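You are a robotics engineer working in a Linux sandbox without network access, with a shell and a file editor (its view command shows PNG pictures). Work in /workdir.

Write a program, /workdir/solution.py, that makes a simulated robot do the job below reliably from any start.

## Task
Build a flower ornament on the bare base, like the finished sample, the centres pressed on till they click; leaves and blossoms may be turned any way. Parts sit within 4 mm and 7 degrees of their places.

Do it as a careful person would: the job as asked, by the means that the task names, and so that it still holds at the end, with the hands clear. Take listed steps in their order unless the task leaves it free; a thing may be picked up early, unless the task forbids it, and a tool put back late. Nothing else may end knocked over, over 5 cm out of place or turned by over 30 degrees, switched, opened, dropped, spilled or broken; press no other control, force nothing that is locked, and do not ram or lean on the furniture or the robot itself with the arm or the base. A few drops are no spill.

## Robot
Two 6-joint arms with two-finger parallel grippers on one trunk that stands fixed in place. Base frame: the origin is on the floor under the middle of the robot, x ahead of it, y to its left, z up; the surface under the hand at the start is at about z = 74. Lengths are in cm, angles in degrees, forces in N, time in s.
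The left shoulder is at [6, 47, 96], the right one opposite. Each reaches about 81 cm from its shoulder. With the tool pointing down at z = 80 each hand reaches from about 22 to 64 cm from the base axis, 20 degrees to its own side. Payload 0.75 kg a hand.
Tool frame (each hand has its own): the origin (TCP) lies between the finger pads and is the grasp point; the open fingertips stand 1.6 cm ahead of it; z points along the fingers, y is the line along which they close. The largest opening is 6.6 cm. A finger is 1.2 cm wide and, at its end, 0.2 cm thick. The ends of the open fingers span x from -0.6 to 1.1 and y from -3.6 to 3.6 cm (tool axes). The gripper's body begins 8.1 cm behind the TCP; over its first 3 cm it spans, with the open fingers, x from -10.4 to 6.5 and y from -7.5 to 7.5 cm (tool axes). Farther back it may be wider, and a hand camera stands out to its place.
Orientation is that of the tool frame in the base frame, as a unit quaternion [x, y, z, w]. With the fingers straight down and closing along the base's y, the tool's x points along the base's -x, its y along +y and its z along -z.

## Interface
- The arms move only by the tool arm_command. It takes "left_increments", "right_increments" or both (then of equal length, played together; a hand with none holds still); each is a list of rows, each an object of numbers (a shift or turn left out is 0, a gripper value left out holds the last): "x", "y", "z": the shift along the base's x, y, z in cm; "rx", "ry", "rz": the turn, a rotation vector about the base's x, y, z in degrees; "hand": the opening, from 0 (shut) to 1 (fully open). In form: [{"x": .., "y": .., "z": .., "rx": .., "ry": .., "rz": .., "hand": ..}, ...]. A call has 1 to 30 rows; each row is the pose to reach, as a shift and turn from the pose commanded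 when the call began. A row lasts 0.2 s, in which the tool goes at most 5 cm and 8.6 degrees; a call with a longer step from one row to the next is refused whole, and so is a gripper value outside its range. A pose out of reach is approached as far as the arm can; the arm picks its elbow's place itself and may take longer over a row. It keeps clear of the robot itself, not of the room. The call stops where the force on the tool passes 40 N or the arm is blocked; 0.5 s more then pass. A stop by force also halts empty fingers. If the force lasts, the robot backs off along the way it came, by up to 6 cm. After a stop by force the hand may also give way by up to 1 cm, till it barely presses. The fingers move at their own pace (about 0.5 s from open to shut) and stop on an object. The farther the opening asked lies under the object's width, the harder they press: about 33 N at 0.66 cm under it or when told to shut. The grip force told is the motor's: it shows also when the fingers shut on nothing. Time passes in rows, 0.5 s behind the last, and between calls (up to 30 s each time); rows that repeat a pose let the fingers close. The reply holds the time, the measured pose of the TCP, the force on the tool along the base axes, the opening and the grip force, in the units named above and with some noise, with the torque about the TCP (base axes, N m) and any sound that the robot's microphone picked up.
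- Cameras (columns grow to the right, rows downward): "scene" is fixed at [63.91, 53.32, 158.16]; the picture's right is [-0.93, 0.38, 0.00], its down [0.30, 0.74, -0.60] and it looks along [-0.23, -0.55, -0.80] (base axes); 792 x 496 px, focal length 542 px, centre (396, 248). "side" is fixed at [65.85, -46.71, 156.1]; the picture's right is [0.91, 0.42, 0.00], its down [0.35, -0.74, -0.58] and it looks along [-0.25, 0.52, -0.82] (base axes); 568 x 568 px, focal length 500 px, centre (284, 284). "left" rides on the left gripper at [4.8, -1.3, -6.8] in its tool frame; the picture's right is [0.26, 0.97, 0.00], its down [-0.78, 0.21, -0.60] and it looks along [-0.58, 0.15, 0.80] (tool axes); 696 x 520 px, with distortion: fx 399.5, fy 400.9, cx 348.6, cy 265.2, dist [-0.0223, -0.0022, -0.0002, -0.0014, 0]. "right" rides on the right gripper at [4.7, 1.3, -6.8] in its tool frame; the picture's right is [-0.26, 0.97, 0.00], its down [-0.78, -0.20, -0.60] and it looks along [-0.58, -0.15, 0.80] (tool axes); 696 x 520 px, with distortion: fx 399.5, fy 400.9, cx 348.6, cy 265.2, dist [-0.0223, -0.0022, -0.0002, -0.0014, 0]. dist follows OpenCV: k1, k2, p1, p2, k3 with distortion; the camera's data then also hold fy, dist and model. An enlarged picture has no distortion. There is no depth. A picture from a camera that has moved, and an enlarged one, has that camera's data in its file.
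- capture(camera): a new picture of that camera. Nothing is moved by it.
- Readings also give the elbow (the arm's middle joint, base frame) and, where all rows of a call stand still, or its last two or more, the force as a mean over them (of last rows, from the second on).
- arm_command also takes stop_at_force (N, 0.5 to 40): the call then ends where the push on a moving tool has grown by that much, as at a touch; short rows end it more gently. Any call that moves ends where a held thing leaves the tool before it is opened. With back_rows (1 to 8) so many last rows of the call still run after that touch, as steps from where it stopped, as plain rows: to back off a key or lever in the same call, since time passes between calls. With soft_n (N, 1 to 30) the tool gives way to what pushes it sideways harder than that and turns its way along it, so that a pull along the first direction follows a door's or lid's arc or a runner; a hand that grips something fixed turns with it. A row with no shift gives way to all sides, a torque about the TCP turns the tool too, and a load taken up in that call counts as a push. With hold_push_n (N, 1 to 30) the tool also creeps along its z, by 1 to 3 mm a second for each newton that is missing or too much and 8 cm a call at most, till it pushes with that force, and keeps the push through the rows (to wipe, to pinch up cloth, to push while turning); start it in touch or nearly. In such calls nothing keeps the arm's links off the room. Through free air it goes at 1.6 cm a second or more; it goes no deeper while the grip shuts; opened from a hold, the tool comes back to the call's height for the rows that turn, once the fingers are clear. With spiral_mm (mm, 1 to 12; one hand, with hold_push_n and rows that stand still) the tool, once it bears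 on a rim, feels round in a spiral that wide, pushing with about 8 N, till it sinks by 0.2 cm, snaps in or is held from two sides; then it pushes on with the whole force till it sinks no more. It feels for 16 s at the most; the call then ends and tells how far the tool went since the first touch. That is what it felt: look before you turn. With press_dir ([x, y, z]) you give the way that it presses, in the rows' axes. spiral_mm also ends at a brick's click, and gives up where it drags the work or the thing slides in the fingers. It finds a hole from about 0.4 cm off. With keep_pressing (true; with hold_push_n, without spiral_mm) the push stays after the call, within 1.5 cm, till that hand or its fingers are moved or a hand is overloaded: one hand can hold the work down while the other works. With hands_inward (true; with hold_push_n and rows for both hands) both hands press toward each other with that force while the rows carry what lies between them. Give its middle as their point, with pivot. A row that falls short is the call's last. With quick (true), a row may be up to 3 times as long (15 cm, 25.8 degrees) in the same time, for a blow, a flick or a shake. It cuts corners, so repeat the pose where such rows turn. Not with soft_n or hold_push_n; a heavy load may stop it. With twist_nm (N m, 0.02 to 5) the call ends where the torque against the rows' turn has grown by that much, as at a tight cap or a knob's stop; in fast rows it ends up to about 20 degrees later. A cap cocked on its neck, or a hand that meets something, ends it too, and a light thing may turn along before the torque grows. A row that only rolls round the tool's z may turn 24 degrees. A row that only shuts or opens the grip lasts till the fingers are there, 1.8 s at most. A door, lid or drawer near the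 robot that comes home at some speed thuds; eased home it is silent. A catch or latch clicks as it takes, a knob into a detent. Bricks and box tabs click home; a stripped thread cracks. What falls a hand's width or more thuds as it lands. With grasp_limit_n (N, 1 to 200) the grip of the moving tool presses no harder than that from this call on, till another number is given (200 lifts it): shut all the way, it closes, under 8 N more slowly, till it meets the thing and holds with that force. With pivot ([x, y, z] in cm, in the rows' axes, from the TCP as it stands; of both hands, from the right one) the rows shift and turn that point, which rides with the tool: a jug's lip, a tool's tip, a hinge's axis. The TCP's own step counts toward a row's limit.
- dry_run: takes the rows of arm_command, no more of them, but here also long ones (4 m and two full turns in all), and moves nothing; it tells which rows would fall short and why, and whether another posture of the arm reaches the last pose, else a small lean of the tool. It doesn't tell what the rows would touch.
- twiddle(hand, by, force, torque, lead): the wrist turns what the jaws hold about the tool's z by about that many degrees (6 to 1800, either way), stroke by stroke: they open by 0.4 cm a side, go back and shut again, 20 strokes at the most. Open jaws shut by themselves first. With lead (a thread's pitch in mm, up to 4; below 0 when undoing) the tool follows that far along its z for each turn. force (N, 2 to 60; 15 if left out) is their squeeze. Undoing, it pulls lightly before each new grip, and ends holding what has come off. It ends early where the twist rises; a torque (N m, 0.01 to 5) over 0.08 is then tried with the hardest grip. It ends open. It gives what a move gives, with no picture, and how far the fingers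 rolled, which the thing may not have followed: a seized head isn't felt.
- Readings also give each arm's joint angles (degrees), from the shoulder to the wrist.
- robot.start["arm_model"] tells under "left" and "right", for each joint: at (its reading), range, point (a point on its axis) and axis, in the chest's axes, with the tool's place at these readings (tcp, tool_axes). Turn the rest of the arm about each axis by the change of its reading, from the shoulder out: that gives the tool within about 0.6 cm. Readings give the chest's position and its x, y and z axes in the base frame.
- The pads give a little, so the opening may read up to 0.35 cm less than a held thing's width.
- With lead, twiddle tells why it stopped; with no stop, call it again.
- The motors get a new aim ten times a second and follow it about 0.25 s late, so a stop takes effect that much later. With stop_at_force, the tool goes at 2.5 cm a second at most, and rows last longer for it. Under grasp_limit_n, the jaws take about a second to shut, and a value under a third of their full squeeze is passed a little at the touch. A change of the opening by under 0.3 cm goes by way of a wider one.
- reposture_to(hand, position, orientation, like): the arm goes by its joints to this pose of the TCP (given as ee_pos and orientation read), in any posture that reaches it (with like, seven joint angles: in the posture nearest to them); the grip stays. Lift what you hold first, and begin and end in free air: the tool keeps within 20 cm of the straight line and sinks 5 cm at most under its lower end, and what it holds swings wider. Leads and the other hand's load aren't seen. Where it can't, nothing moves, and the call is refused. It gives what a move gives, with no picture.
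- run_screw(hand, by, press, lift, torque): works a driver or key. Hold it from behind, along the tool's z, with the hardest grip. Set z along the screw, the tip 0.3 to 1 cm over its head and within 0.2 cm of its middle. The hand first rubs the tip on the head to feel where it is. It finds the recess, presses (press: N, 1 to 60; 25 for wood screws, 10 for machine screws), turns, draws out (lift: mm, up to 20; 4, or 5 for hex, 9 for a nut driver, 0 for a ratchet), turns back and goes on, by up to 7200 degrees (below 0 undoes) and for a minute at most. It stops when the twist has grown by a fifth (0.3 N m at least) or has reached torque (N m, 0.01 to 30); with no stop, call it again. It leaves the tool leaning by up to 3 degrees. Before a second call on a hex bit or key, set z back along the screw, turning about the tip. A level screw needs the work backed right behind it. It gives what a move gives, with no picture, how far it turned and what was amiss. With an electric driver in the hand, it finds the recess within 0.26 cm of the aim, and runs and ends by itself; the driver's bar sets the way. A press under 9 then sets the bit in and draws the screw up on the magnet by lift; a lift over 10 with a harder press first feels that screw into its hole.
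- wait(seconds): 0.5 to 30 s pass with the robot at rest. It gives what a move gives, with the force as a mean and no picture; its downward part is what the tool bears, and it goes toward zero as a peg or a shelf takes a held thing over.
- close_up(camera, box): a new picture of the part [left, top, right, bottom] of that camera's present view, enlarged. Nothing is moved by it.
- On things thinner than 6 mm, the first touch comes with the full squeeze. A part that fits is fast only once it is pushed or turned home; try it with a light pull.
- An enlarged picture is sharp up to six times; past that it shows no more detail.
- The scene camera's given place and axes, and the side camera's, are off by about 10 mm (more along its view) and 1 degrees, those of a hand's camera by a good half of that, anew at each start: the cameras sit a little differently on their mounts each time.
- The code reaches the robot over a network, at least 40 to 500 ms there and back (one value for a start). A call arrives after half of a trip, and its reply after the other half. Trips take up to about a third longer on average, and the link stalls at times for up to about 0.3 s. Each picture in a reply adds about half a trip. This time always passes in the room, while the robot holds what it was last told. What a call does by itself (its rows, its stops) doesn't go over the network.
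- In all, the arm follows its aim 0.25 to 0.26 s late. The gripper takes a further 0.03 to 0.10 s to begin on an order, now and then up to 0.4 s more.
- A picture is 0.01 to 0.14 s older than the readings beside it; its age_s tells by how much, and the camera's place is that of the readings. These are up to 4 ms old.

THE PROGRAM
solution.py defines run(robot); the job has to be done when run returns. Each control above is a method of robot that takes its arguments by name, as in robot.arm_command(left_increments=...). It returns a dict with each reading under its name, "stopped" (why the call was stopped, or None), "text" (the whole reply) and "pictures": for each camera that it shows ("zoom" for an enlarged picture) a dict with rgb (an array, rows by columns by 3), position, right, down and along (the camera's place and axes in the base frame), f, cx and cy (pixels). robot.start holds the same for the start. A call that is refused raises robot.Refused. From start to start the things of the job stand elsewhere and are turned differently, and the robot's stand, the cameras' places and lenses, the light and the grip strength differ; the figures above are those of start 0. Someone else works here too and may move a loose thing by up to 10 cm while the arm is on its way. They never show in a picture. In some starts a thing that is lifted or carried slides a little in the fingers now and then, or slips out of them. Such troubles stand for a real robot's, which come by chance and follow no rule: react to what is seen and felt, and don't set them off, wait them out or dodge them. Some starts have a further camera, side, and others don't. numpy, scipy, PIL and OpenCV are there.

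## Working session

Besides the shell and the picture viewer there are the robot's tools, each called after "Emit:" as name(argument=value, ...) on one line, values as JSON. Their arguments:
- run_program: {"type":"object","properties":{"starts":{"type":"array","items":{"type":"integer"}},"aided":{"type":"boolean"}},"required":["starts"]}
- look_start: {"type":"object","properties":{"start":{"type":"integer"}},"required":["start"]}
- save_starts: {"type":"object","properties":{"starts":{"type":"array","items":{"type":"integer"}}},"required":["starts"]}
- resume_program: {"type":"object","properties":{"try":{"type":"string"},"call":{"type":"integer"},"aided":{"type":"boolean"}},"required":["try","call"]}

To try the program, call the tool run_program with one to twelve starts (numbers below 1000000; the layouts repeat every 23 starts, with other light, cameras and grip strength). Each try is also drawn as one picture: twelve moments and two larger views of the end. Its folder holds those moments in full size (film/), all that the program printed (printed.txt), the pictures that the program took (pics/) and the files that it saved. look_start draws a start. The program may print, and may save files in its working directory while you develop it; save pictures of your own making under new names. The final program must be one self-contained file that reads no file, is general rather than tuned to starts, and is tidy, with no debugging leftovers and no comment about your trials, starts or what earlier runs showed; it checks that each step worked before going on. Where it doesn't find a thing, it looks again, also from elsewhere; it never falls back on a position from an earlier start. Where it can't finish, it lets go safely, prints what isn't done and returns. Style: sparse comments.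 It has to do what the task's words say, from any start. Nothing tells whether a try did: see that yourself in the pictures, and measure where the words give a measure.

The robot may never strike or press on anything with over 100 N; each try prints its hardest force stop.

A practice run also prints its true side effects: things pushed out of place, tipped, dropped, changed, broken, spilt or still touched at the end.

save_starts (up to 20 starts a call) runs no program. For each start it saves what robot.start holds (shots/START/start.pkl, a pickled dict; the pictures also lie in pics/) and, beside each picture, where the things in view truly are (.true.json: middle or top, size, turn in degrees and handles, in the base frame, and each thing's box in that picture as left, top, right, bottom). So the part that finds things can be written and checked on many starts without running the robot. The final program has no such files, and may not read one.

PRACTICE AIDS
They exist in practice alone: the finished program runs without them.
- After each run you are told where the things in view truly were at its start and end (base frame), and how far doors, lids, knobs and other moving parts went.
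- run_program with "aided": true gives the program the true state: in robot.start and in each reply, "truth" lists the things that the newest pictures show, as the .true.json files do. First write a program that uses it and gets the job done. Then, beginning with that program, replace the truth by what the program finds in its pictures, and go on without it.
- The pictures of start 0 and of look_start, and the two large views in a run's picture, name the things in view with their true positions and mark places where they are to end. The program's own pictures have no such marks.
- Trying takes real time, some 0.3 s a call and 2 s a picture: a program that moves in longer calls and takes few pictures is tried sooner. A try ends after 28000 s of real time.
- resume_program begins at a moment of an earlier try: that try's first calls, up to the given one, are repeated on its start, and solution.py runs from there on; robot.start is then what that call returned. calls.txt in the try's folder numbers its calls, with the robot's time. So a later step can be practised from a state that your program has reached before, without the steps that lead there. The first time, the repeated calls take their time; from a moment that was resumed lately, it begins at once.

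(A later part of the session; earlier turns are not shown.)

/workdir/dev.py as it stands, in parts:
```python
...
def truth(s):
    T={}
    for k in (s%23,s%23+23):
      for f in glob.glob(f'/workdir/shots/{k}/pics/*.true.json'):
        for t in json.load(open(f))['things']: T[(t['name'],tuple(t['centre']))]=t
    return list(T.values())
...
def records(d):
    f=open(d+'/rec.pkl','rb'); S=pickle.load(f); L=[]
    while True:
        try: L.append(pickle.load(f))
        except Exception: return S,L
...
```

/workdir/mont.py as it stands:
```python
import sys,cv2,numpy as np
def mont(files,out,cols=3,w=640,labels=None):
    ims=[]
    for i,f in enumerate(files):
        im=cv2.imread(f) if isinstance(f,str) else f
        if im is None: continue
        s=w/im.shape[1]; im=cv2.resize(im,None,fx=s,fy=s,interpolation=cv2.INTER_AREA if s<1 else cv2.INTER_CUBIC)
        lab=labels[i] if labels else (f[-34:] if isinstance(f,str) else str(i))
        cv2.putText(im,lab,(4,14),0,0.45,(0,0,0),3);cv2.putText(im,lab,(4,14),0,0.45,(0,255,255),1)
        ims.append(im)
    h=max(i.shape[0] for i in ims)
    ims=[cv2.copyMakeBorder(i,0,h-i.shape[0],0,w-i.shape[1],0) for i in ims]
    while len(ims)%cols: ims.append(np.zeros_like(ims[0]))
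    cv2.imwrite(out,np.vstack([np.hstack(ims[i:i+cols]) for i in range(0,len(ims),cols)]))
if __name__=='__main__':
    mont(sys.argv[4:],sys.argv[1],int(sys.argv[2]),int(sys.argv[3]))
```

```bash
cd /workdir && grep -E "\] part |slab" runs/022_start20/log.txt | cut -c1-150; sed -n '/^\[139 .*MOVE/,/^\[163 /p' runs/022_start20/log.txt | cut -c1-200; python3 - <<'E'
from dev import *
for t in truth(20): print(t['name'],t['centre'],t.get('yaw'))
S,L=records('runs/022_start20')
for i in range(138,160):
    n,kw,r=L[i]
    if n=='arm_command':
        h='left' if 'left_increments' in kw else 'right'
        print(i+1,h,len(kw[h+'_increments']),r[h+'_ee_pos'],r[h+'_contact_force'],r[h+'_opening'],r[h+'_joint angles'])
E
ls runs/022_start20/dbg | grep -E "^01[45]"
```

```text
[5 6] slab scene [51.1   2.49 75.67] -87.92 1.00 64.09 0.00
[6 6] slab scene [81.63 -1.06 75.8 ] -77.16 0.79 71.49 0.29
[7 6] slab scene [50.6  20.28 75.69] 90.38 0.22 67.25 0.01
[8 6] slab side [50.32  0.18 73.56] -87.61 0.87 76.15 0.12
[9 6] slab side [80.95 -2.88 74.  ] -76.82 0.69 58.23 0.92
[47 75] part the 9.6 cm stem [42.5  21.96] -0.00 1.00
[47 75] part the 11.6 cm stem [37.26 23.09] 0.00 0.98
[47 75] part the 15.6 cm stem [47.74 20.77] -0.00 0.92
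[47 75] part the 13.6 cm stem [52.95 19.59] -0.00 0.86
[47 75] part the pink blossom [31.19 11.23] -18.27 0.96
[47 75] part the green leaf [66.62 -7.28] -72.74 0.83
[47 75] part the green leaf [37.36 29.34] -15.53 1.00
[47 75] part the yellow centre [40.83  0.92] -0.00 0.98
[47 75] part the yellow centre [47.35 28.87] 0.00 1.00
[47 75] part the yellow centre [63.17  2.79] -0.00 0.88
[47 75] part the purple blossom [ 37.16 -15.84] -28.08 0.81
[47 75] part the red heart [ 47.93 -28.4 ] -80.07 0.84
[47 75] part the orange heart [ 25.93 -13.37] -70.31 0.88
[47 75] part the green leaf [39.89 -7.58] 66.76 0.90
[47 75] part the green leaf [61.21 18.38] -23.11 0.89
[47 75] part the blue blossom [34.19  1.52] 14.56 0.86
[47 75] part the white blossom [ 57.72 -21.09] 12.47 0.86
[47 75] part the yellow centre [26.35 27.81] 0.00 0.84
[139 275] MOVE the green leaf [61.21 18.38 74.  ] -3.28 left (0, 0.0, 0.0) 10 to [39.  8. 74.]
[141 290]   locate leaf [61.1  18.62 73.99] -24.19 1.00 15.89 1.00 lean 0.05 anchor [-0.04 -0.02 -0.11]
[143 294]   locate leaf [61.12 18.61 73.99] -24.13 1.00 16.77 1.00 lean 0.07 anchor [-0.05 -0.02 -0.17]
[146 300]   ! left stopped in row 4 (left hand): the force on the tool passed its limit at 43 N (the readings are from after the stop); the commanded pose is now the measured one stopped in row 4 (lef
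[146 300] FAILED the left arm was stopped: stopped in row 4 (left hand): the force on the tool passed its limit at 43 N (the readings are from after the stop); the commanded pose is now the measured o
[146 300] MOVE the green leaf [61.12 18.61 73.99] -3.36 left (346, 0.0, -0.15) 10 to [39.  8. 74.]
[148 309]   locate leaf [61.12 18.67 73.98] -24.34 0.98 16.44 0.98 lean 0.04 anchor [-0.03 -0.   -0.15]
[150 312]   locate leaf [61.1  18.66 73.98] -24.33 0.98 16.15 0.98 lean 0.09 anchor [-0.03 -0.   -0.15]
[154 318]   at part [ 0.08 -0.13 -0.17]
[158 322]   hold 2.27 [-0.08 -0.    0.02  0.44 -0.81 -0.28] [0.95]
[160 328]   hold 2.27 [-0.03  0.    0.04  0.22 -0.14  0.  ] [0.95]
[163 334] MOVE the 9.6 cm stem [42.5  21.96 74.84] -0.17 left (72, 0.0, 0.0) 38 to the 9.6 cm stem
bare clay base [50.2, 0.7, 76.2] -87.0
short stem [37.3, 23.0, 80.7] -104.0
clay leaf pair [39.7, -7.6, 74.5] -114.0
pink clay blossom [31.1, 11.0, 74.5] -91.0
tallest stem [47.8, 20.5, 82.7] -104.0
clay leaf pair [37.5, 29.2, 74.5] -16.0
blue clay blossom [34.0, 1.1, 74.5] -58.0
shortest stem [42.6, 21.7, 79.7] -104.0
clay leaf pair [61.3, 18.2, 74.5] -25.0
white clay blossom [57.5, -21.2, 74.5] 12.0
tall stem [53.1, 19.2, 81.7] -104.0
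clay leaf pair [66.5, -7.7, 74.5] 106.0
purple clay blossom [36.9, -16.0, 74.5] -101.0
red heart bead [47.4, -28.4, 74.6] -80.0
orange heart bead [25.6, -13.3, 74.6] -71.0
flower centre [26.5, 27.7, 74.7] -90.0
139 right 8 [25.82, -11.51, 79.39] [3.1, 2.2, -2.2] 3.79 [47.6, 54.4, 0.0, 70.5, 28.2, 100.6, -152.6]
140 left 15 [58.78, 18.77, 83.46] [1.0, -1.2, 0.7] 3.69 [29.2, 50.5, 0.0, 53.8, -3.5, 64.7, 2.5]
142 left 10 [62.08, 17.57, 80.54] [-6.9, 4.0, 15.6] 3.69 [28.4, 62.0, 0.0, 37.3, -2.6, 67.9, 0.8]
144 left 9 [62.48, 17.39, 80.6] [-6.2, 4.8, 31.0] 3.69 [28.6, 62.3, 0.0, 36.7, -3.1, 67.1, 0.5]
145 left 10 [62.47, 17.36, 80.55] [-7.5, 6.0, 37.6] 3.69 [28.5, 62.4, 0.0, 36.6, -3.0, 67.1, 0.6]
146 left 13 [62.51, 17.38, 80.74] [-6.9, 3.1, 0.7] 3.69 [28.5, 62.5, 0.0, 36.0, -2.9, 67.7, 1.0]
147 left 4 [60.25, 18.45, 82.84] [6.1, -3.3, -1.2] 3.69 [27.7, 55.8, 0.0, 44.6, 0.0, 69.1, -15.2]
149 left 9 [61.7, 17.69, 78.83] [-6.6, 3.2, 0.1] 3.69 [27.9, 63.5, 0.0, 37.3, -0.6, 67.7, -14.9]
151 left 6 [61.12, 17.7, 77.25] [-1.6, 1.1, 0.1] 3.69 [28.0, 63.6, 0.0, 40.2, -0.2, 65.4, -14.9]
152 left 6 [61.6, 17.56, 76.51] [-1.8, 1.2, 0.8] 3.69 [28.0, 65.3, 0.0, 38.2, -0.4, 65.0, -14.9]
153 left 2 [61.16, 17.65, 75.79] [5.3, -3.1, -1.7] 3.69 [28.0, 65.4, 0.0, 39.4, 0.0, 64.4, -14.9]
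154 left 2 [61.31, 17.78, 76.29] [-2.0, 0.7, -0.7] 3.69 [28.0, 65.3, 0.0, 38.6, -0.5, 65.5, -14.9]
155 left 1 [61.34, 17.77, 76.38] [-2.4, 0.3, 0.4] 2.33 [28.0, 65.2, 0.0, 38.6, -0.4, 65.5, -14.9]
156 left 1 [61.43, 17.72, 76.43] [2.0, -0.8, 0.1] 2.27 [28.0, 65.2, 0.0, 38.5, -0.5, 65.2, -14.9]
157 left 6 [61.47, 17.81, 78.62] [4.7, -2.4, -2.0] 2.27 [28.0, 63.1, 0.0, 38.5, -0.7, 67.4, -14.8]
159 left 23 [39.19, 7.56, 78.23] [-2.8, 3.7, 0.3] 2.27 [54.2, 43.3, 0.0, 78.8, -13.5, 55.5, 87.6]
0141_038_locate.jpg
0143_039_locate.jpg
0148_040_locate.jpg
0150_041_locate.jpg
0158_042_hold.jpg
```

```bash
cd /workdir && d=runs/022_start20/dbg; python3 mont.py v/a.jpg 2 800 $d/0141_038_locate.jpg $d/0143_039_locate.jpg runs/022_start20/pics/000_scene.png runs/022_start20/pics/000_side.png; python3 - <<'E'
from dev import *
S,L=records('runs/022_start20')
for i in (139,141,142,143,144,145,146,148):
    n,kw,r=L[i]
    print(i+1,n,r.get('left_torque'),r.get('left_contact_force'),[(t['name'],t['centre']) for t in r.get('truth') or [] if 'tall' in t['name']])
E
grep fix runs/022_start20/log.txt
```

```text
140 arm_command [0.02, 0.01, 0.0] [1.0, -1.2, 0.7] [('tallest stem', [47.8, 20.5, 82.7]), ('tall stem', [53.1, 19.2, 81.7])]
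142 arm_command [0.0, 0.9, -0.07] [-6.9, 4.0, 15.6] [('tallest stem', [48.9, 20.2, 83.3]), ('tall stem', [54.4, 18.7, 81.8])]
143 close_up None None [('tallest stem', [48.9, 20.2, 83.3]), ('tall stem', [54.4, 18.7, 81.8])]
144 arm_command [0.08, 1.98, -0.09] [-6.2, 4.8, 31.0] [('tallest stem', [49.0, 20.1, 83.4]), ('tall stem', [54.5, 18.6, 81.8])]
145 arm_command [0.09, 2.42, -0.21] [-7.5, 6.0, 37.6] [('tallest stem', [49.0, 20.1, 83.3]), ('tall stem', [54.5, 18.6, 81.8])]
146 arm_command [-0.01, 0.02, 0.0] [-6.9, 3.1, 0.7] [('tallest stem', [47.9, 20.4, 82.7]), ('tall stem', [53.3, 19.2, 81.7])]
147 arm_command [0.05, -0.06, 0.0] [6.1, -3.3, -1.2] [('tallest stem', [48.0, 20.4, 82.7]), ('tall stem', [53.2, 19.1, 81.7])]
149 arm_command [-0.03, -0.02, 0.0] [-6.6, 3.2, 0.1] [('tallest stem', [48.0, 20.4, 82.7]), ('tall stem', [53.2, 19.1, 81.7])]
[25 37] fix [-0.1   0.17 -0.04  2.35  0.99  2.56  0.02 -0.03 -0.05  0.01] [-0.18  0.19 -1.42] [-0.04 -0.05 -0.52]
[42 70] fix [ 1.6  -0.14  0.54 -2.91 -3.03 -0.77  0.02  0.01  0.05 -0.12] [ 0.5  -0.43  0.18] [0.17 0.37 0.53]
```

View /workdir/v/a.jpg

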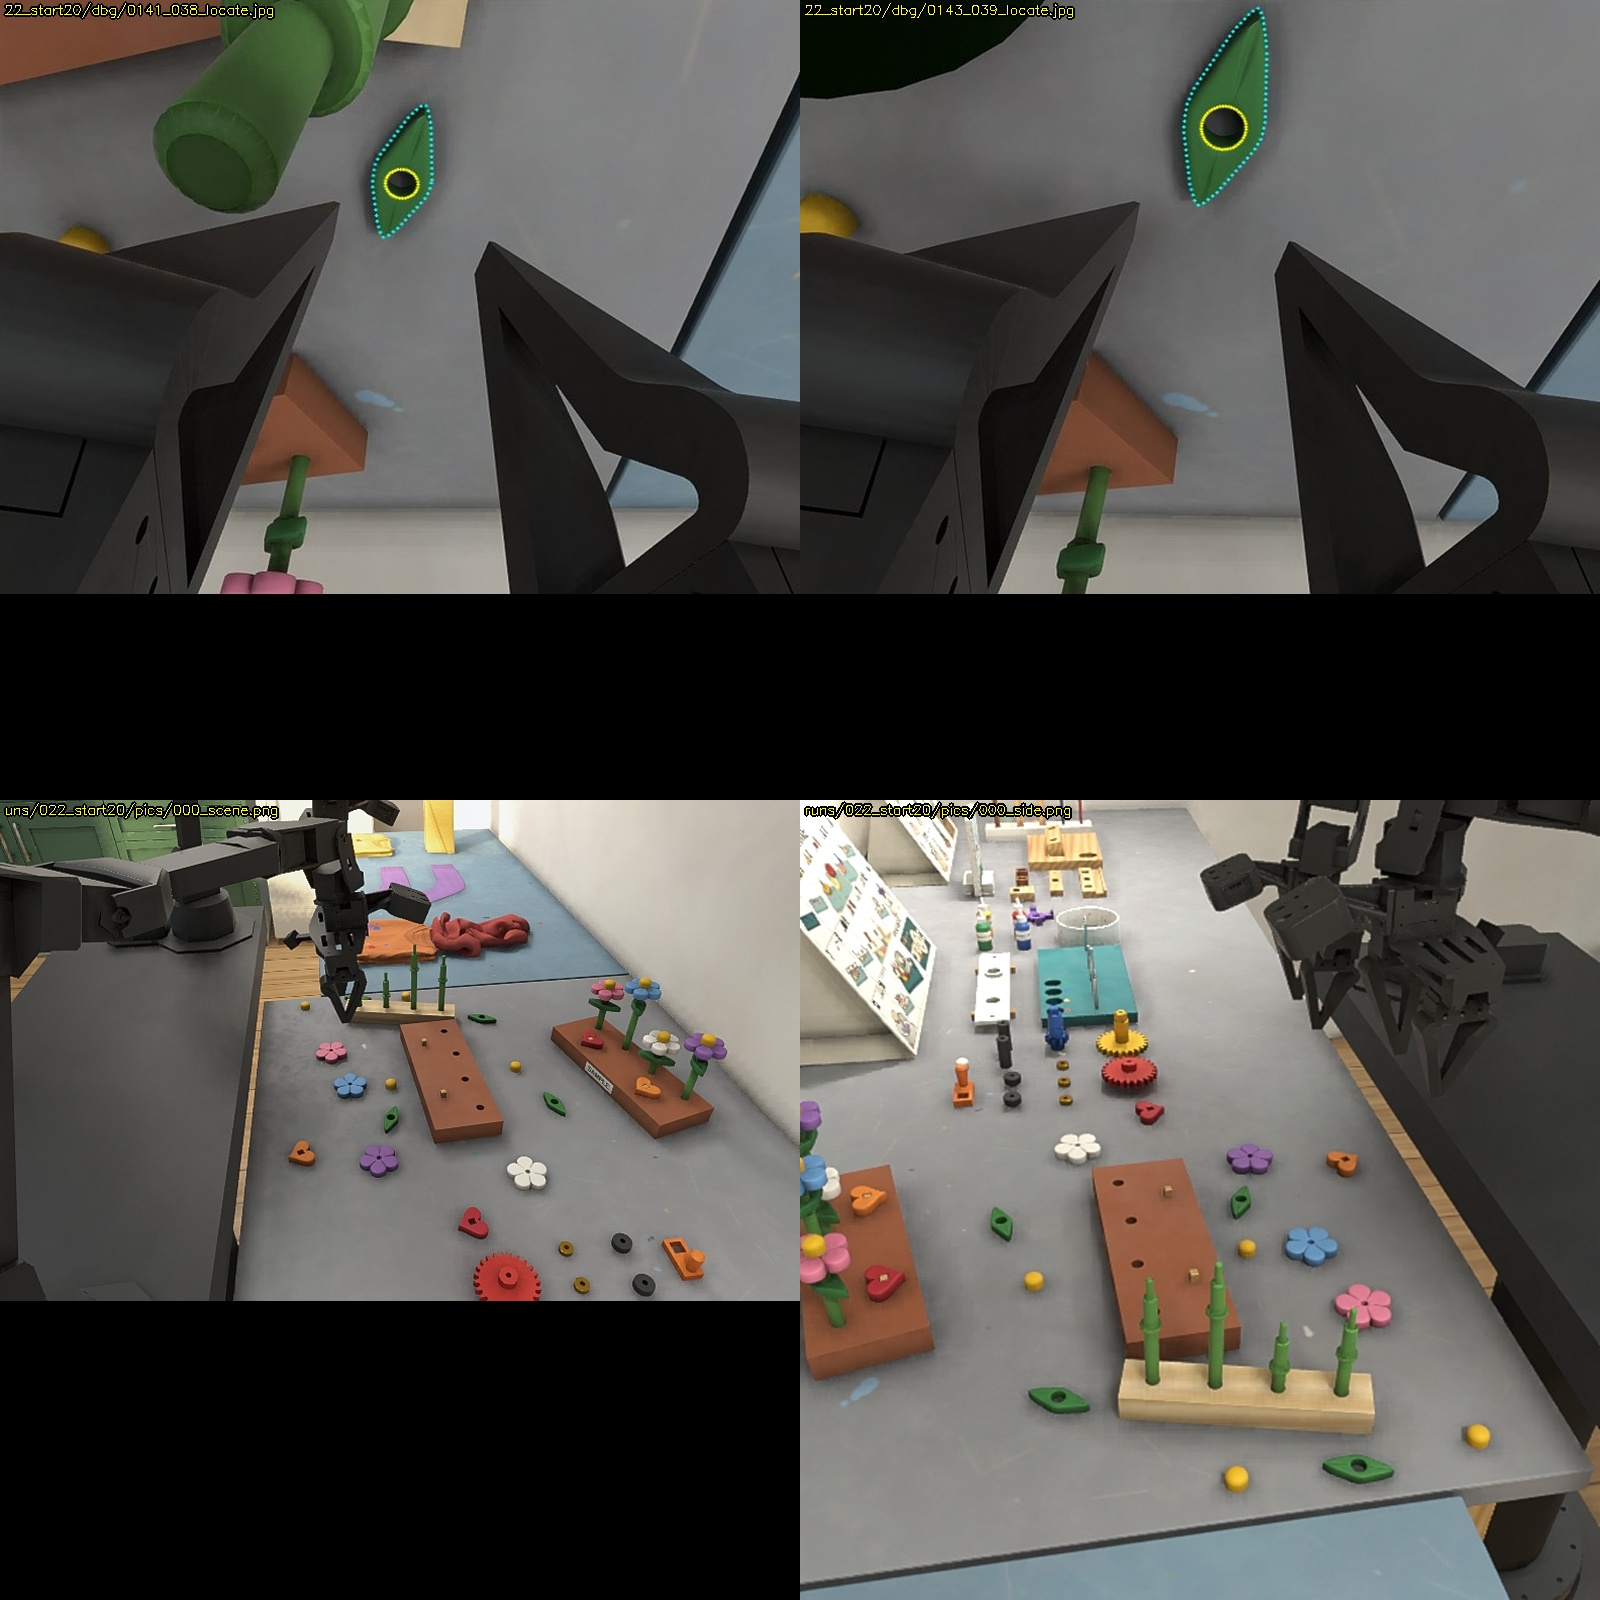

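```bash
cd /workdir && sed -n '/^\[46 .*MOVE/,/^\[56 .*orange/p;/^\[85 .*MOVE/,/^\[112 /p;/^\[268 .*MOVE/,/^\[278 .*MOVE/p;/^\[410 .*MOVE/,/^\[450 /p' runs/022_start21/log.txt | sed 's/np.float64//g' | cut -c1-170; echo; sed -n '/^\[123 .*MOVE/,/^\[141 .*MOVE/p;/^\[157 .*MOVE/,/^\[186 .*MOVE/p;/^\[522 .*MOVE/,/^\[577 /p' runs/022_start22/log.txt | sed 's/np.float64//g' | grep -v "spot the white" | cut -c1-170
```

```text
[46 83] MOVE the red heart [62.58 -2.35 73.97] -4.71 right (-79, (-0.64), -0.6) 40 to [ 34. -12.  74.]
[48 117]   locate heart [62.55 -2.23 73.96] 104.65 0.95 14.27 0.95 lean 0.08 anchor [-0.08 -0.01 -0.11]
[50 120]   locate heart [62.53 -2.24 73.96] 104.36 0.95 15.70 0.95 lean 0.10 anchor [-0.09 -0.01 -0.11]
[52 125]   at part [-0.18  0.04 -0.11]
[54 128] FAILED the red heart is not in the fingers
[56 132]   spot the red heart [64.87 -1.35 74.57] 28.02 0.15 17.47 0.93
[56 132] NO WAY the red heart [array([64.82, -1.26, 74.  ])]
[56 132] MOVE the orange heart [36.46 -4.16 73.99] -0.05 right (90, (0.64), -0.0) 19 to the orange heart
[85 193] MOVE the green leaf [63.08  7.88 73.99] -4.29 left (40, 0.0, -1.3) 37 to [24.  1. 74.]
[87 202]   locate leaf [62.91  7.94 73.97] -53.94 0.93 15.88 0.93 lean 0.36 anchor [-0.14 -0.   -0.15]
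[89 206]   locate leaf [62.88  7.94 73.97] -54.02 0.95 15.29 0.95 lean 0.57 anchor [-0.16 -0.   -0.18]
[92 211]   at part [-0.16  0.02 -0.17]
[93 215]   askew 0.02
[95 219] FAILED the green leaf did not come to rest between the fingers
[95 219] MOVE the green leaf [62.88  7.94 73.97] -4.76 left (27, 0.0, -0.7) 32 to [24.  1. 74.]
[97 223]   locate leaf [63.    8.21 73.96] -52.09 0.90 14.90 0.90 lean 0.69 anchor [-0.12 -0.03 -0.16]
[99 227]   locate leaf [62.99  8.2  73.95] -52.08 0.93 15.10 0.93 lean 0.78 anchor [-0.14 -0.03 -0.19]
[101 232]   at part [-0.02  0.1   0.  ]
[105 238]   hold 2.27 [ 0.18  0.02  0.01 -0.1   0.14 15.29] [0.88]
[109 251]   hold 2.27 [ 0.08  0.   -0.04 -1.06 -0.5  -0.59] [0.98]
[112 257] MOVE the green leaf [ 64.75 -11.24  74.  ] -3.80 right (90, 0.0, -1.5) 32 to [ 30. -14.  74.]
[268 559] MOVE the yellow centre [23.14 19.33 74.  ] -0.67 left (156, 0.0, 0.0) 42 to the centre on the 9.6 cm stem
[270 569]   locate centre [22.99 19.62 73.99] 0.00 1.00 6.61 1.00 lean 0.04 anchor [-0.08  0.02 -0.13]
[272 573]   locate centre [23.03 19.61 73.99] -0.00 1.00 6.38 1.00 lean 0.09 anchor [-0.07  0.02 -0.11]
[273 576]   at part [-0.09  0.18 -0.13]
[275 579] FAILED the yellow centre is not in the fingers
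[278 589]   spot the yellow centre [22.23 19.92 74.69] -0.00 0.01 19.42 1.00
[278 589] MOVE the yellow centre [22.24 19.91 73.99] -0.78 left (204, 0.0, 0.0) 42 to the centre on the 9.6 cm stem
[410 826] MOVE the 13.6 cm stem [54.02 18.92 74.81] -1.25 left (252, 0.0, 0.0) 55 to the 13.6 cm stem
[412 835]   locate stem [54.03 19.2  74.79] -0.00 0.85 22.71 0.70 lean 0.24 anchor [-0.23  0.01 -0.13]
[414 838]   locate stem [53.99 19.05 74.79] -0.00 0.92 17.21 0.58 lean 0.21 anchor [-0.23  0.01 -0.15]
[416 842]   at part [ 0.02 -0.01 -0.11]
[419 846]   hold 1.05 [ 0.03  0.32 -0.02  1.97 -0.81  0.87] [0.8  0.81 0.78]
[421 854]   hold 1.06 [-0.06 -0.19 -0.03 -0.87  0.36 -0.27] [0.92]
[422 854]   sight left [ 0.97 12.29] 0.00 [0.] [0.] False off [ 0.83 -0.24  4.34] hand [0. 0. 0. 0. 0. 0.] lean [0. 0.]
[423 854]   sight scene [ 0.89 21.13] 6.41 [0.99] [47.83] True off [0.96 0.19 4.5 ] hand [ 0.   -0.17  0.02 -0.72  0.03 -0.3 ] lean [0. 0.]
[425 860]   sight right [ 0.96 15.7 ] 6.83 [1.] [32.08] True off [0.96 0.19 4.49] hand [-0.03 -0.18  0.02 -0.82  0.17 -3.02] lean [0. 0.]
[426 863]   dip 0.65 [-0.43  0.41  0.35] trim [-0.35 -0.36  0.26] [-0.2  0.6  0.8]
[427 863]   sight scene [ 0.92 20.37] 6.15 [1.] [45.07] True off [-0.44  0.45  2.49] hand [ 0.03 -0.07  0.03 -0.12 -0.08  2.18] lean [0. 0.]
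[428 863]   sight right [ 0.97 15.46] 6.94 [0.99] [25.72] True off [-0.45  0.45  2.48] hand [ 0.03 -0.08  0.03 -0.15 -0.05  0.38] lean [0. 0.]
[429 867]   dip 0.50 [-0.26  0.22  0.28] trim [-0.47 -0.51  0.38] [ 1.6 -1.2  1.3]
[430 870]   dip -0.50 [ 0.07  0.05 -0.13] trim [-0.47 -0.51  0.38] [-0.7  1.5  3.3]
[431 872]   dip 0.60 [-0.17 -0.06  0.12] trim [-0.44 -0.6   0.64] [ 1.4 -0.7 -0.2]
[432 872]   sight scene [ 0.91 20.73] 6.36 [1.] [42.9] True off [0.09 0.08 2.25] hand [-0.14 -0.25  0.03 -1.25  0.69 -2.84] lean [0. 0.]
[433 872]   sight right [ 0.97 15.07] 6.88 [1.] [23.97] True off [0.07 0.08 2.23] hand [-0.13 -0.25  0.03 -1.27  0.7  -3.29] lean [0. 0.]
[434 876]   dip 0.50 [0.07 0.09 0.86] trim [-0.49 -0.56  0.45] [ 0.4 -1.1  0.8]
[435 878]   dip -0.50 [ 0.15  0.05 -0.12] trim [-0.49 -0.56  0.45] [ 0.7 -0.4  4.3]
[436 881]   dip 0.60 [ 0.05 -0.15  0.52] trim [-0.41 -0.53  0.49] [-1.   0.4  1.5]
[437 881]   sight scene [ 0.87 21.29] 6.23 [1.] [43.37] True off [ 0.26 -0.01  2.63] hand [-0.05 -0.18  0.03 -0.78  0.17 -4.73] lean [0. 0.]
[438 881]   sight right [ 0.97 15.95] 6.91 [1.] [25.48] True off [ 0.12 -0.01  2.5 ] hand [-0.05 -0.17 -0.   -0.82  0.19 -9.04] lean [0. 0.]
[438 881] FAILED in insertion out of reach
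[439 883] FAILED out of reach
[450 904] check base [((-0.729410859299378), array([-0.02,  0.  ,  0.  ,  0.  ,  0.  , -0.  ])), ((0.3297737212829759), array([ 0.04,  0.01,  0.  ,  0.  ,  0.  , -0.  ]))

[123 234] MOVE the yellow centre [64.83 -4.25 74.01] -4.53 right (48, 0.0, 0.0) 48 to [ 42. -12.  74.]
[125 250]   locate centre [64.82 -4.25 74.  ] -0.00 0.63 6.24 0.63 lean 0.05 anchor [-0.12  0.   -0.11]
[127 253]   locate centre [64.75 -4.29 74.  ] 0.00 0.71 6.40 0.71 lean 0.05 anchor [-0.11 -0.   -0.09]
[131 259]   at part [-0.1  -0.2  -0.41]
[133 262]   ! right stopped in row 6 (right hand): the held thing left the tool; the commanded pose is now the measured one stopped in row 6 (right hand): the held thing 
[133 262] FAILED the right arm was stopped: stopped in row 6 (right hand): the held thing left the tool; the commanded pose is now the measured one
[137 271]   spot the yellow centre [64.45 -4.94 74.71] 0.00 0.03 19.61 0.73
[137 271]   spot the yellow centre [42.66 -4.65 74.69] 0.00 0.01 19.79 0.64
[137 271]   spot the yellow centre [64.46 -4.9  74.68] 0.00 0.02 19.60 0.73
[137 271]   spot the yellow centre [42.67 -4.7  74.72] 0.00 0.01 19.80 0.64
[138 271]   spot the yellow centre [42.68 -4.68 74.7 ] 0.00 0.05 34.82 0.70
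[139 271]   spot the yellow centre [42.66 -4.67 74.7 ] 0.00 0.04 27.17 0.67
[140 271]   spot the yellow centre [64.48 -4.93 74.68] -0.00 0.03 34.62 0.76
[141 271]   spot the yellow centre [64.48 -4.92 74.68] 0.00 0.04 26.91 0.72
[141 271] MOVE the green leaf [ 64.81 -11.08  74.  ] -3.82 right (40, 0.0, -1.3) 32 to [25. -7. 74.]
[157 323] MOVE the yellow centre [64.47 -4.91 73.98] -3.98 right (60, 0.0, 0.0) 51 to [ 42. -12.  74.]
[159 336]   locate centre [64.37 -4.61 73.74] -0.00 0.70 6.13 0.70 lean 0.74 anchor [-0.01 -0.02 -0.03]
[161 340]   locate centre [64.28 -4.68 73.78] -0.01 0.72 6.42 0.72 lean 1.31 anchor [-0.01 -0.03 -0.02]
[164 346]   at part [-0.43  0.01 -0.81]
[166 349] FAILED the yellow centre is not in the fingers
[168 354]   spot the yellow centre [64.69 -5.62 74.71] -0.00 0.03 19.72 0.74
[168 354]   spot the yellow centre [42.66 -4.65 74.69] 0.00 0.01 19.79 0.68
[168 354]   spot the yellow centre [64.71 -5.58 74.68] -0.00 0.02 19.71 0.74
[168 354]   spot the yellow centre [42.66 -4.69 74.72] 0.00 0.01 19.80 0.67
[169 354]   spot the yellow centre [64.69 -5.62 74.71] -0.00 0.03 14.17 0.71
[169 354]   spot the yellow centre [42.63 -4.66 74.71] -0.00 0.02 14.26 0.79
[169 354]   spot the yellow centre [42.63 -4.61 74.68] -0.00 0.01 14.25 0.79
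[169 354]   spot the yellow centre [64.7  -5.57 74.68] -0.00 0.02 14.16 0.71
[170 354]   spot the yellow centre [64.72 -5.62 74.68] -0.00 0.04 34.67 0.74
[171 354]   spot the yellow centre [64.72 -5.62 74.68] -0.00 0.04 26.99 0.70
[172 354]   spot the yellow centre [42.68 -4.65 74.68] 0.00 0.03 34.81 0.71
[173 354]   spot the yellow centre [42.67 -4.65 74.68] 0.00 0.03 27.16 0.68
[173 354] MOVE the yellow centre [64.71 -5.59 73.98] -5.01 right (48, 0.0, 0.0) 42 to [ 42. -12.  74.]
[175 368]   locate centre [64.66 -5.26 73.72] -0.01 0.72 6.40 0.72 lean 2.66 anchor [-0.   -0.02 -0.03]
[177 371]   locate centre [64.54 -5.35 73.79] -0.01 0.80 6.47 0.80 lean 2.21 anchor [-0.01 -0.03 -0.02]
[178 374]   at part [-0.14  0.02  0.07]
[181 377]   hold 1.79 [ 0.01  0.08  0.1  -0.13  0.39 -0.14] [0.84 0.82 0.77]
[183 383]   hold 1.79 [-0.01 -0.01 -0.02  0.06  0.15 -0.01] [0.98]
[186 389] MOVE the 9.6 cm stem [33.97 10.32 74.82] -0.28 right (96, 0.0, 0.0) 38 to the 9.6 cm stem
[522 966] MOVE the purple blossom [ 50.19 -30.98  73.98] -0.01 right (144, 0.57, 0.0) 26 to the blossom on the 13.6 cm stem
[525 976]   locate blossom [ 50.26 -30.94  73.98] 29.15 0.54 19.40 0.54 lean 0.19 anchor [0.   0.   0.02]
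[525 976] FAILED the purple blossom is not where it was taken to be
[528 985]   spot the purple blossom [ 50.42 -31.02  74.56] 28.45 0.37 18.19 0.60
[529 985]   spot the purple blossom [ 50.43 -31.05  74.55] 28.88 0.24 13.92 0.49
[530 985]   spot the purple blossom [ 50.4  -30.99  74.54] 28.48 0.18 18.27 0.39
[555 1011]   spot the purple blossom [ 50.23 -30.81  74.54] 27.94 0.07 13.24 0.75
[574 1042]   spot the purple blossom [ 50.43 -31.05  74.59] 28.78 0.68 41.63 0.54
[575 1042]   spot the purple blossom [ 50.43 -31.05  74.56] 28.60 0.54 30.92 0.47
[575 1042] MOVE the purple blossom [ 50.09 -30.88  74.01] -0.01 right (108, -0.57, 0.0) 26 to the blossom on the 13.6 cm stem
[577 1048]   locate blossom [ 50.18 -31.07  74.01] 29.18 0.50 19.54 0.50 lean 0.16 anchor [-0.02 -0.01  0.01]
```

```bash
cd /workdir && d=runs/022_start22/dbg; e=runs/022_start21/dbg; python3 mont.py v/a.jpg 3 620 $d/0525_*_locate.jpg $d/0577_*_locate.jpg $d/0574_*confirm.jpg $d/0127_*locate.jpg $d/0161_*locate.jpg $e/0050_*locate.jpg $e/0089_*locate.jpg $e/0272_*locate.jpg runs/022_start22/pics/000_scene.png; python3 - <<'E'
from dev import *
for d,a,b in (('022_start21',48,55),('022_start21',271,276),('022_start22',127,134),('022_start22',160,167)):
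  S,L=records('runs/'+d); print(d)
  for i in range(a,b):
    n,kw,r=L[i]
    if n=='arm_command':
        h='left' if 'left_increments' in kw else 'right'; p=np.array(r[h+'_ee_pos'])
        print(i+1,h,len(kw[h+'_increments']),p,r[h+'_contact_force'],r[h+'_opening'],r[h+'_joint angles'][:4],[(t['name'][:8],t['centre']) for t in r.get('truth') or [] if np.hypot(*(t['centre'][:2]-p[:2]))<4])
E
```

```text
022_start21
49 right 11 [61.59 -2.27 78.89] [-4.8, -5.5, 0.7] 5.69 [41.7, 66.8, 0.0, 39.2] [('red hear', [63.1, -2.3, 74.6])]
51 right 9 [61.66 -2.24 76.77] [-5.3, -4.4, 0.8] 5.69 [41.6, 69.4, 0.0, 38.1] [('red hear', [63.1, -2.3, 74.6])]
52 right 2 [61.69 -2.38 76.72] [2.5, 2.1, -1.3] 5.69 [41.6, 69.5, 0.0, 38.1] [('red hear', [63.1, -2.3, 74.6])]
53 right 1 [61.46 -2.53 76.28] [4.1, 4.5, -2.3] 0.0 [41.7, 69.4, 0.0, 39.0] [('red hear', [65.1, -1.1, 74.6])]
54 right 8 [61.36 -2.58 78.46] [6.0, 4.3, -2.5] 0.0 [41.7, 66.5, 0.0, 40.3] []
55 right 17 [ 23.21 -38.17 107.58] [0.4, 1.9, 1.5] 0.0 [28.0, -35.7, 0.0, 118.8] []
022_start21
273 left 8 [23.67 18.36 76.92] [-2.8, 1.3, 0.8] 3.23 [46.4, 42.7, 0.0, 95.8] [('flower c', [23.3, 19.4, 74.7])]
274 left 1 [23.74 18.28 76.96] [-1.1, 1.1, 1.1] 0.0 [46.4, 42.7, 0.0, 95.6] [('flower c', [22.4, 19.7, 74.7])]
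275 left 8 [23.64 18.49 79.33] [2.0, -1.0, -1.6] 0.0 [46.5, 39.4, 0.0, 96.3] [('flower c', [22.4, 19.7, 74.7])]
276 left 27 [ 22.32  37.08 107.28] [1.2, 0.1, 1.4] 0.0 [27.2, -35.7, 0.0, 119.4] []
022_start22
128 right 5 [64.45 -5.53 77.57] [-0.6, -1.0, 1.3] 3.25 [31.9, 66.1, 0.0, 46.7] [('flower c', [64.3, -4.7, 74.7])]
129 right 7 [64.57 -5.39 76.51] [-5.1, -3.7, 3.9] 3.25 [32.0, 67.8, 0.0, 45.5] [('flower c', [64.3, -4.7, 74.7])]
130 right 4 [64.55 -5.4  76.51] [4.8, 3.2, 6.3] 3.25 [32.0, 67.7, 0.0, 45.6] [('flower c', [64.3, -4.7, 74.7])]
131 right 2 [64.54 -5.38 76.52] [5.0, 3.5, 7.9] 3.25 [32.0, 67.7, 0.0, 45.7] [('flower c', [64.3, -4.7, 74.7])]
132 right 1 [64.53 -5.39 76.51] [1.6, 3.8, 6.9] 1.64 [32.0, 67.7, 0.0, 45.6] [('flower c', [64.2, -4.6, 74.7])]
133 right 8 [64.19 -5.43 77.09] [-1.6, -1.6, 0.9] 0.03 [32.1, 66.4, 0.0, 46.9] [('flower c', [63.8, -5.1, 74.7])]
134 right 1 [64.2  -5.43 77.09] [-1.9, 0.0, 1.2] 0.03 [32.1, 66.4, 0.0, 46.9] [('flower c', [63.8, -5.1, 74.7])]
022_start22
162 right 10 [64.39 -5.66 77.  ] [-3.6, -2.2, 4.6] 3.3 [28.4, 68.9, 0.0, 45.4] [('flower c', [63.8, -5.1, 74.7])]
163 right 5 [64.38 -5.93 76.98] [7.1, 4.9, 3.0] 3.3 [28.4, 68.2, 0.0, 46.7] [('flower c', [63.8, -5.1, 74.7])]
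164 right 5 [64.43 -5.99 77.02] [3.6, 1.7, 11.0] 3.3 [28.2, 68.3, 0.0, 46.7] [('flower c', [63.8, -5.1, 74.7])]
165 right 1 [64.14 -5.65 77.13] [1.4, 1.9, 11.3] 0.02 [28.4, 68.3, 0.0, 46.5] [('flower c', [64.0, -5.3, 74.7])]
166 right 8 [63.37 -6.18 77.05] [4.3, 1.8, -3.0] 0.02 [28.4, 66.5, 0.0, 48.8] [('flower c', [64.0, -5.7, 74.7])]
167 right 19 [ 21.99 -38.58 106.2 ] [0.2, -0.1, 1.2] 0.02 [26.2, -36.4, 0.0, 121.7] []
```

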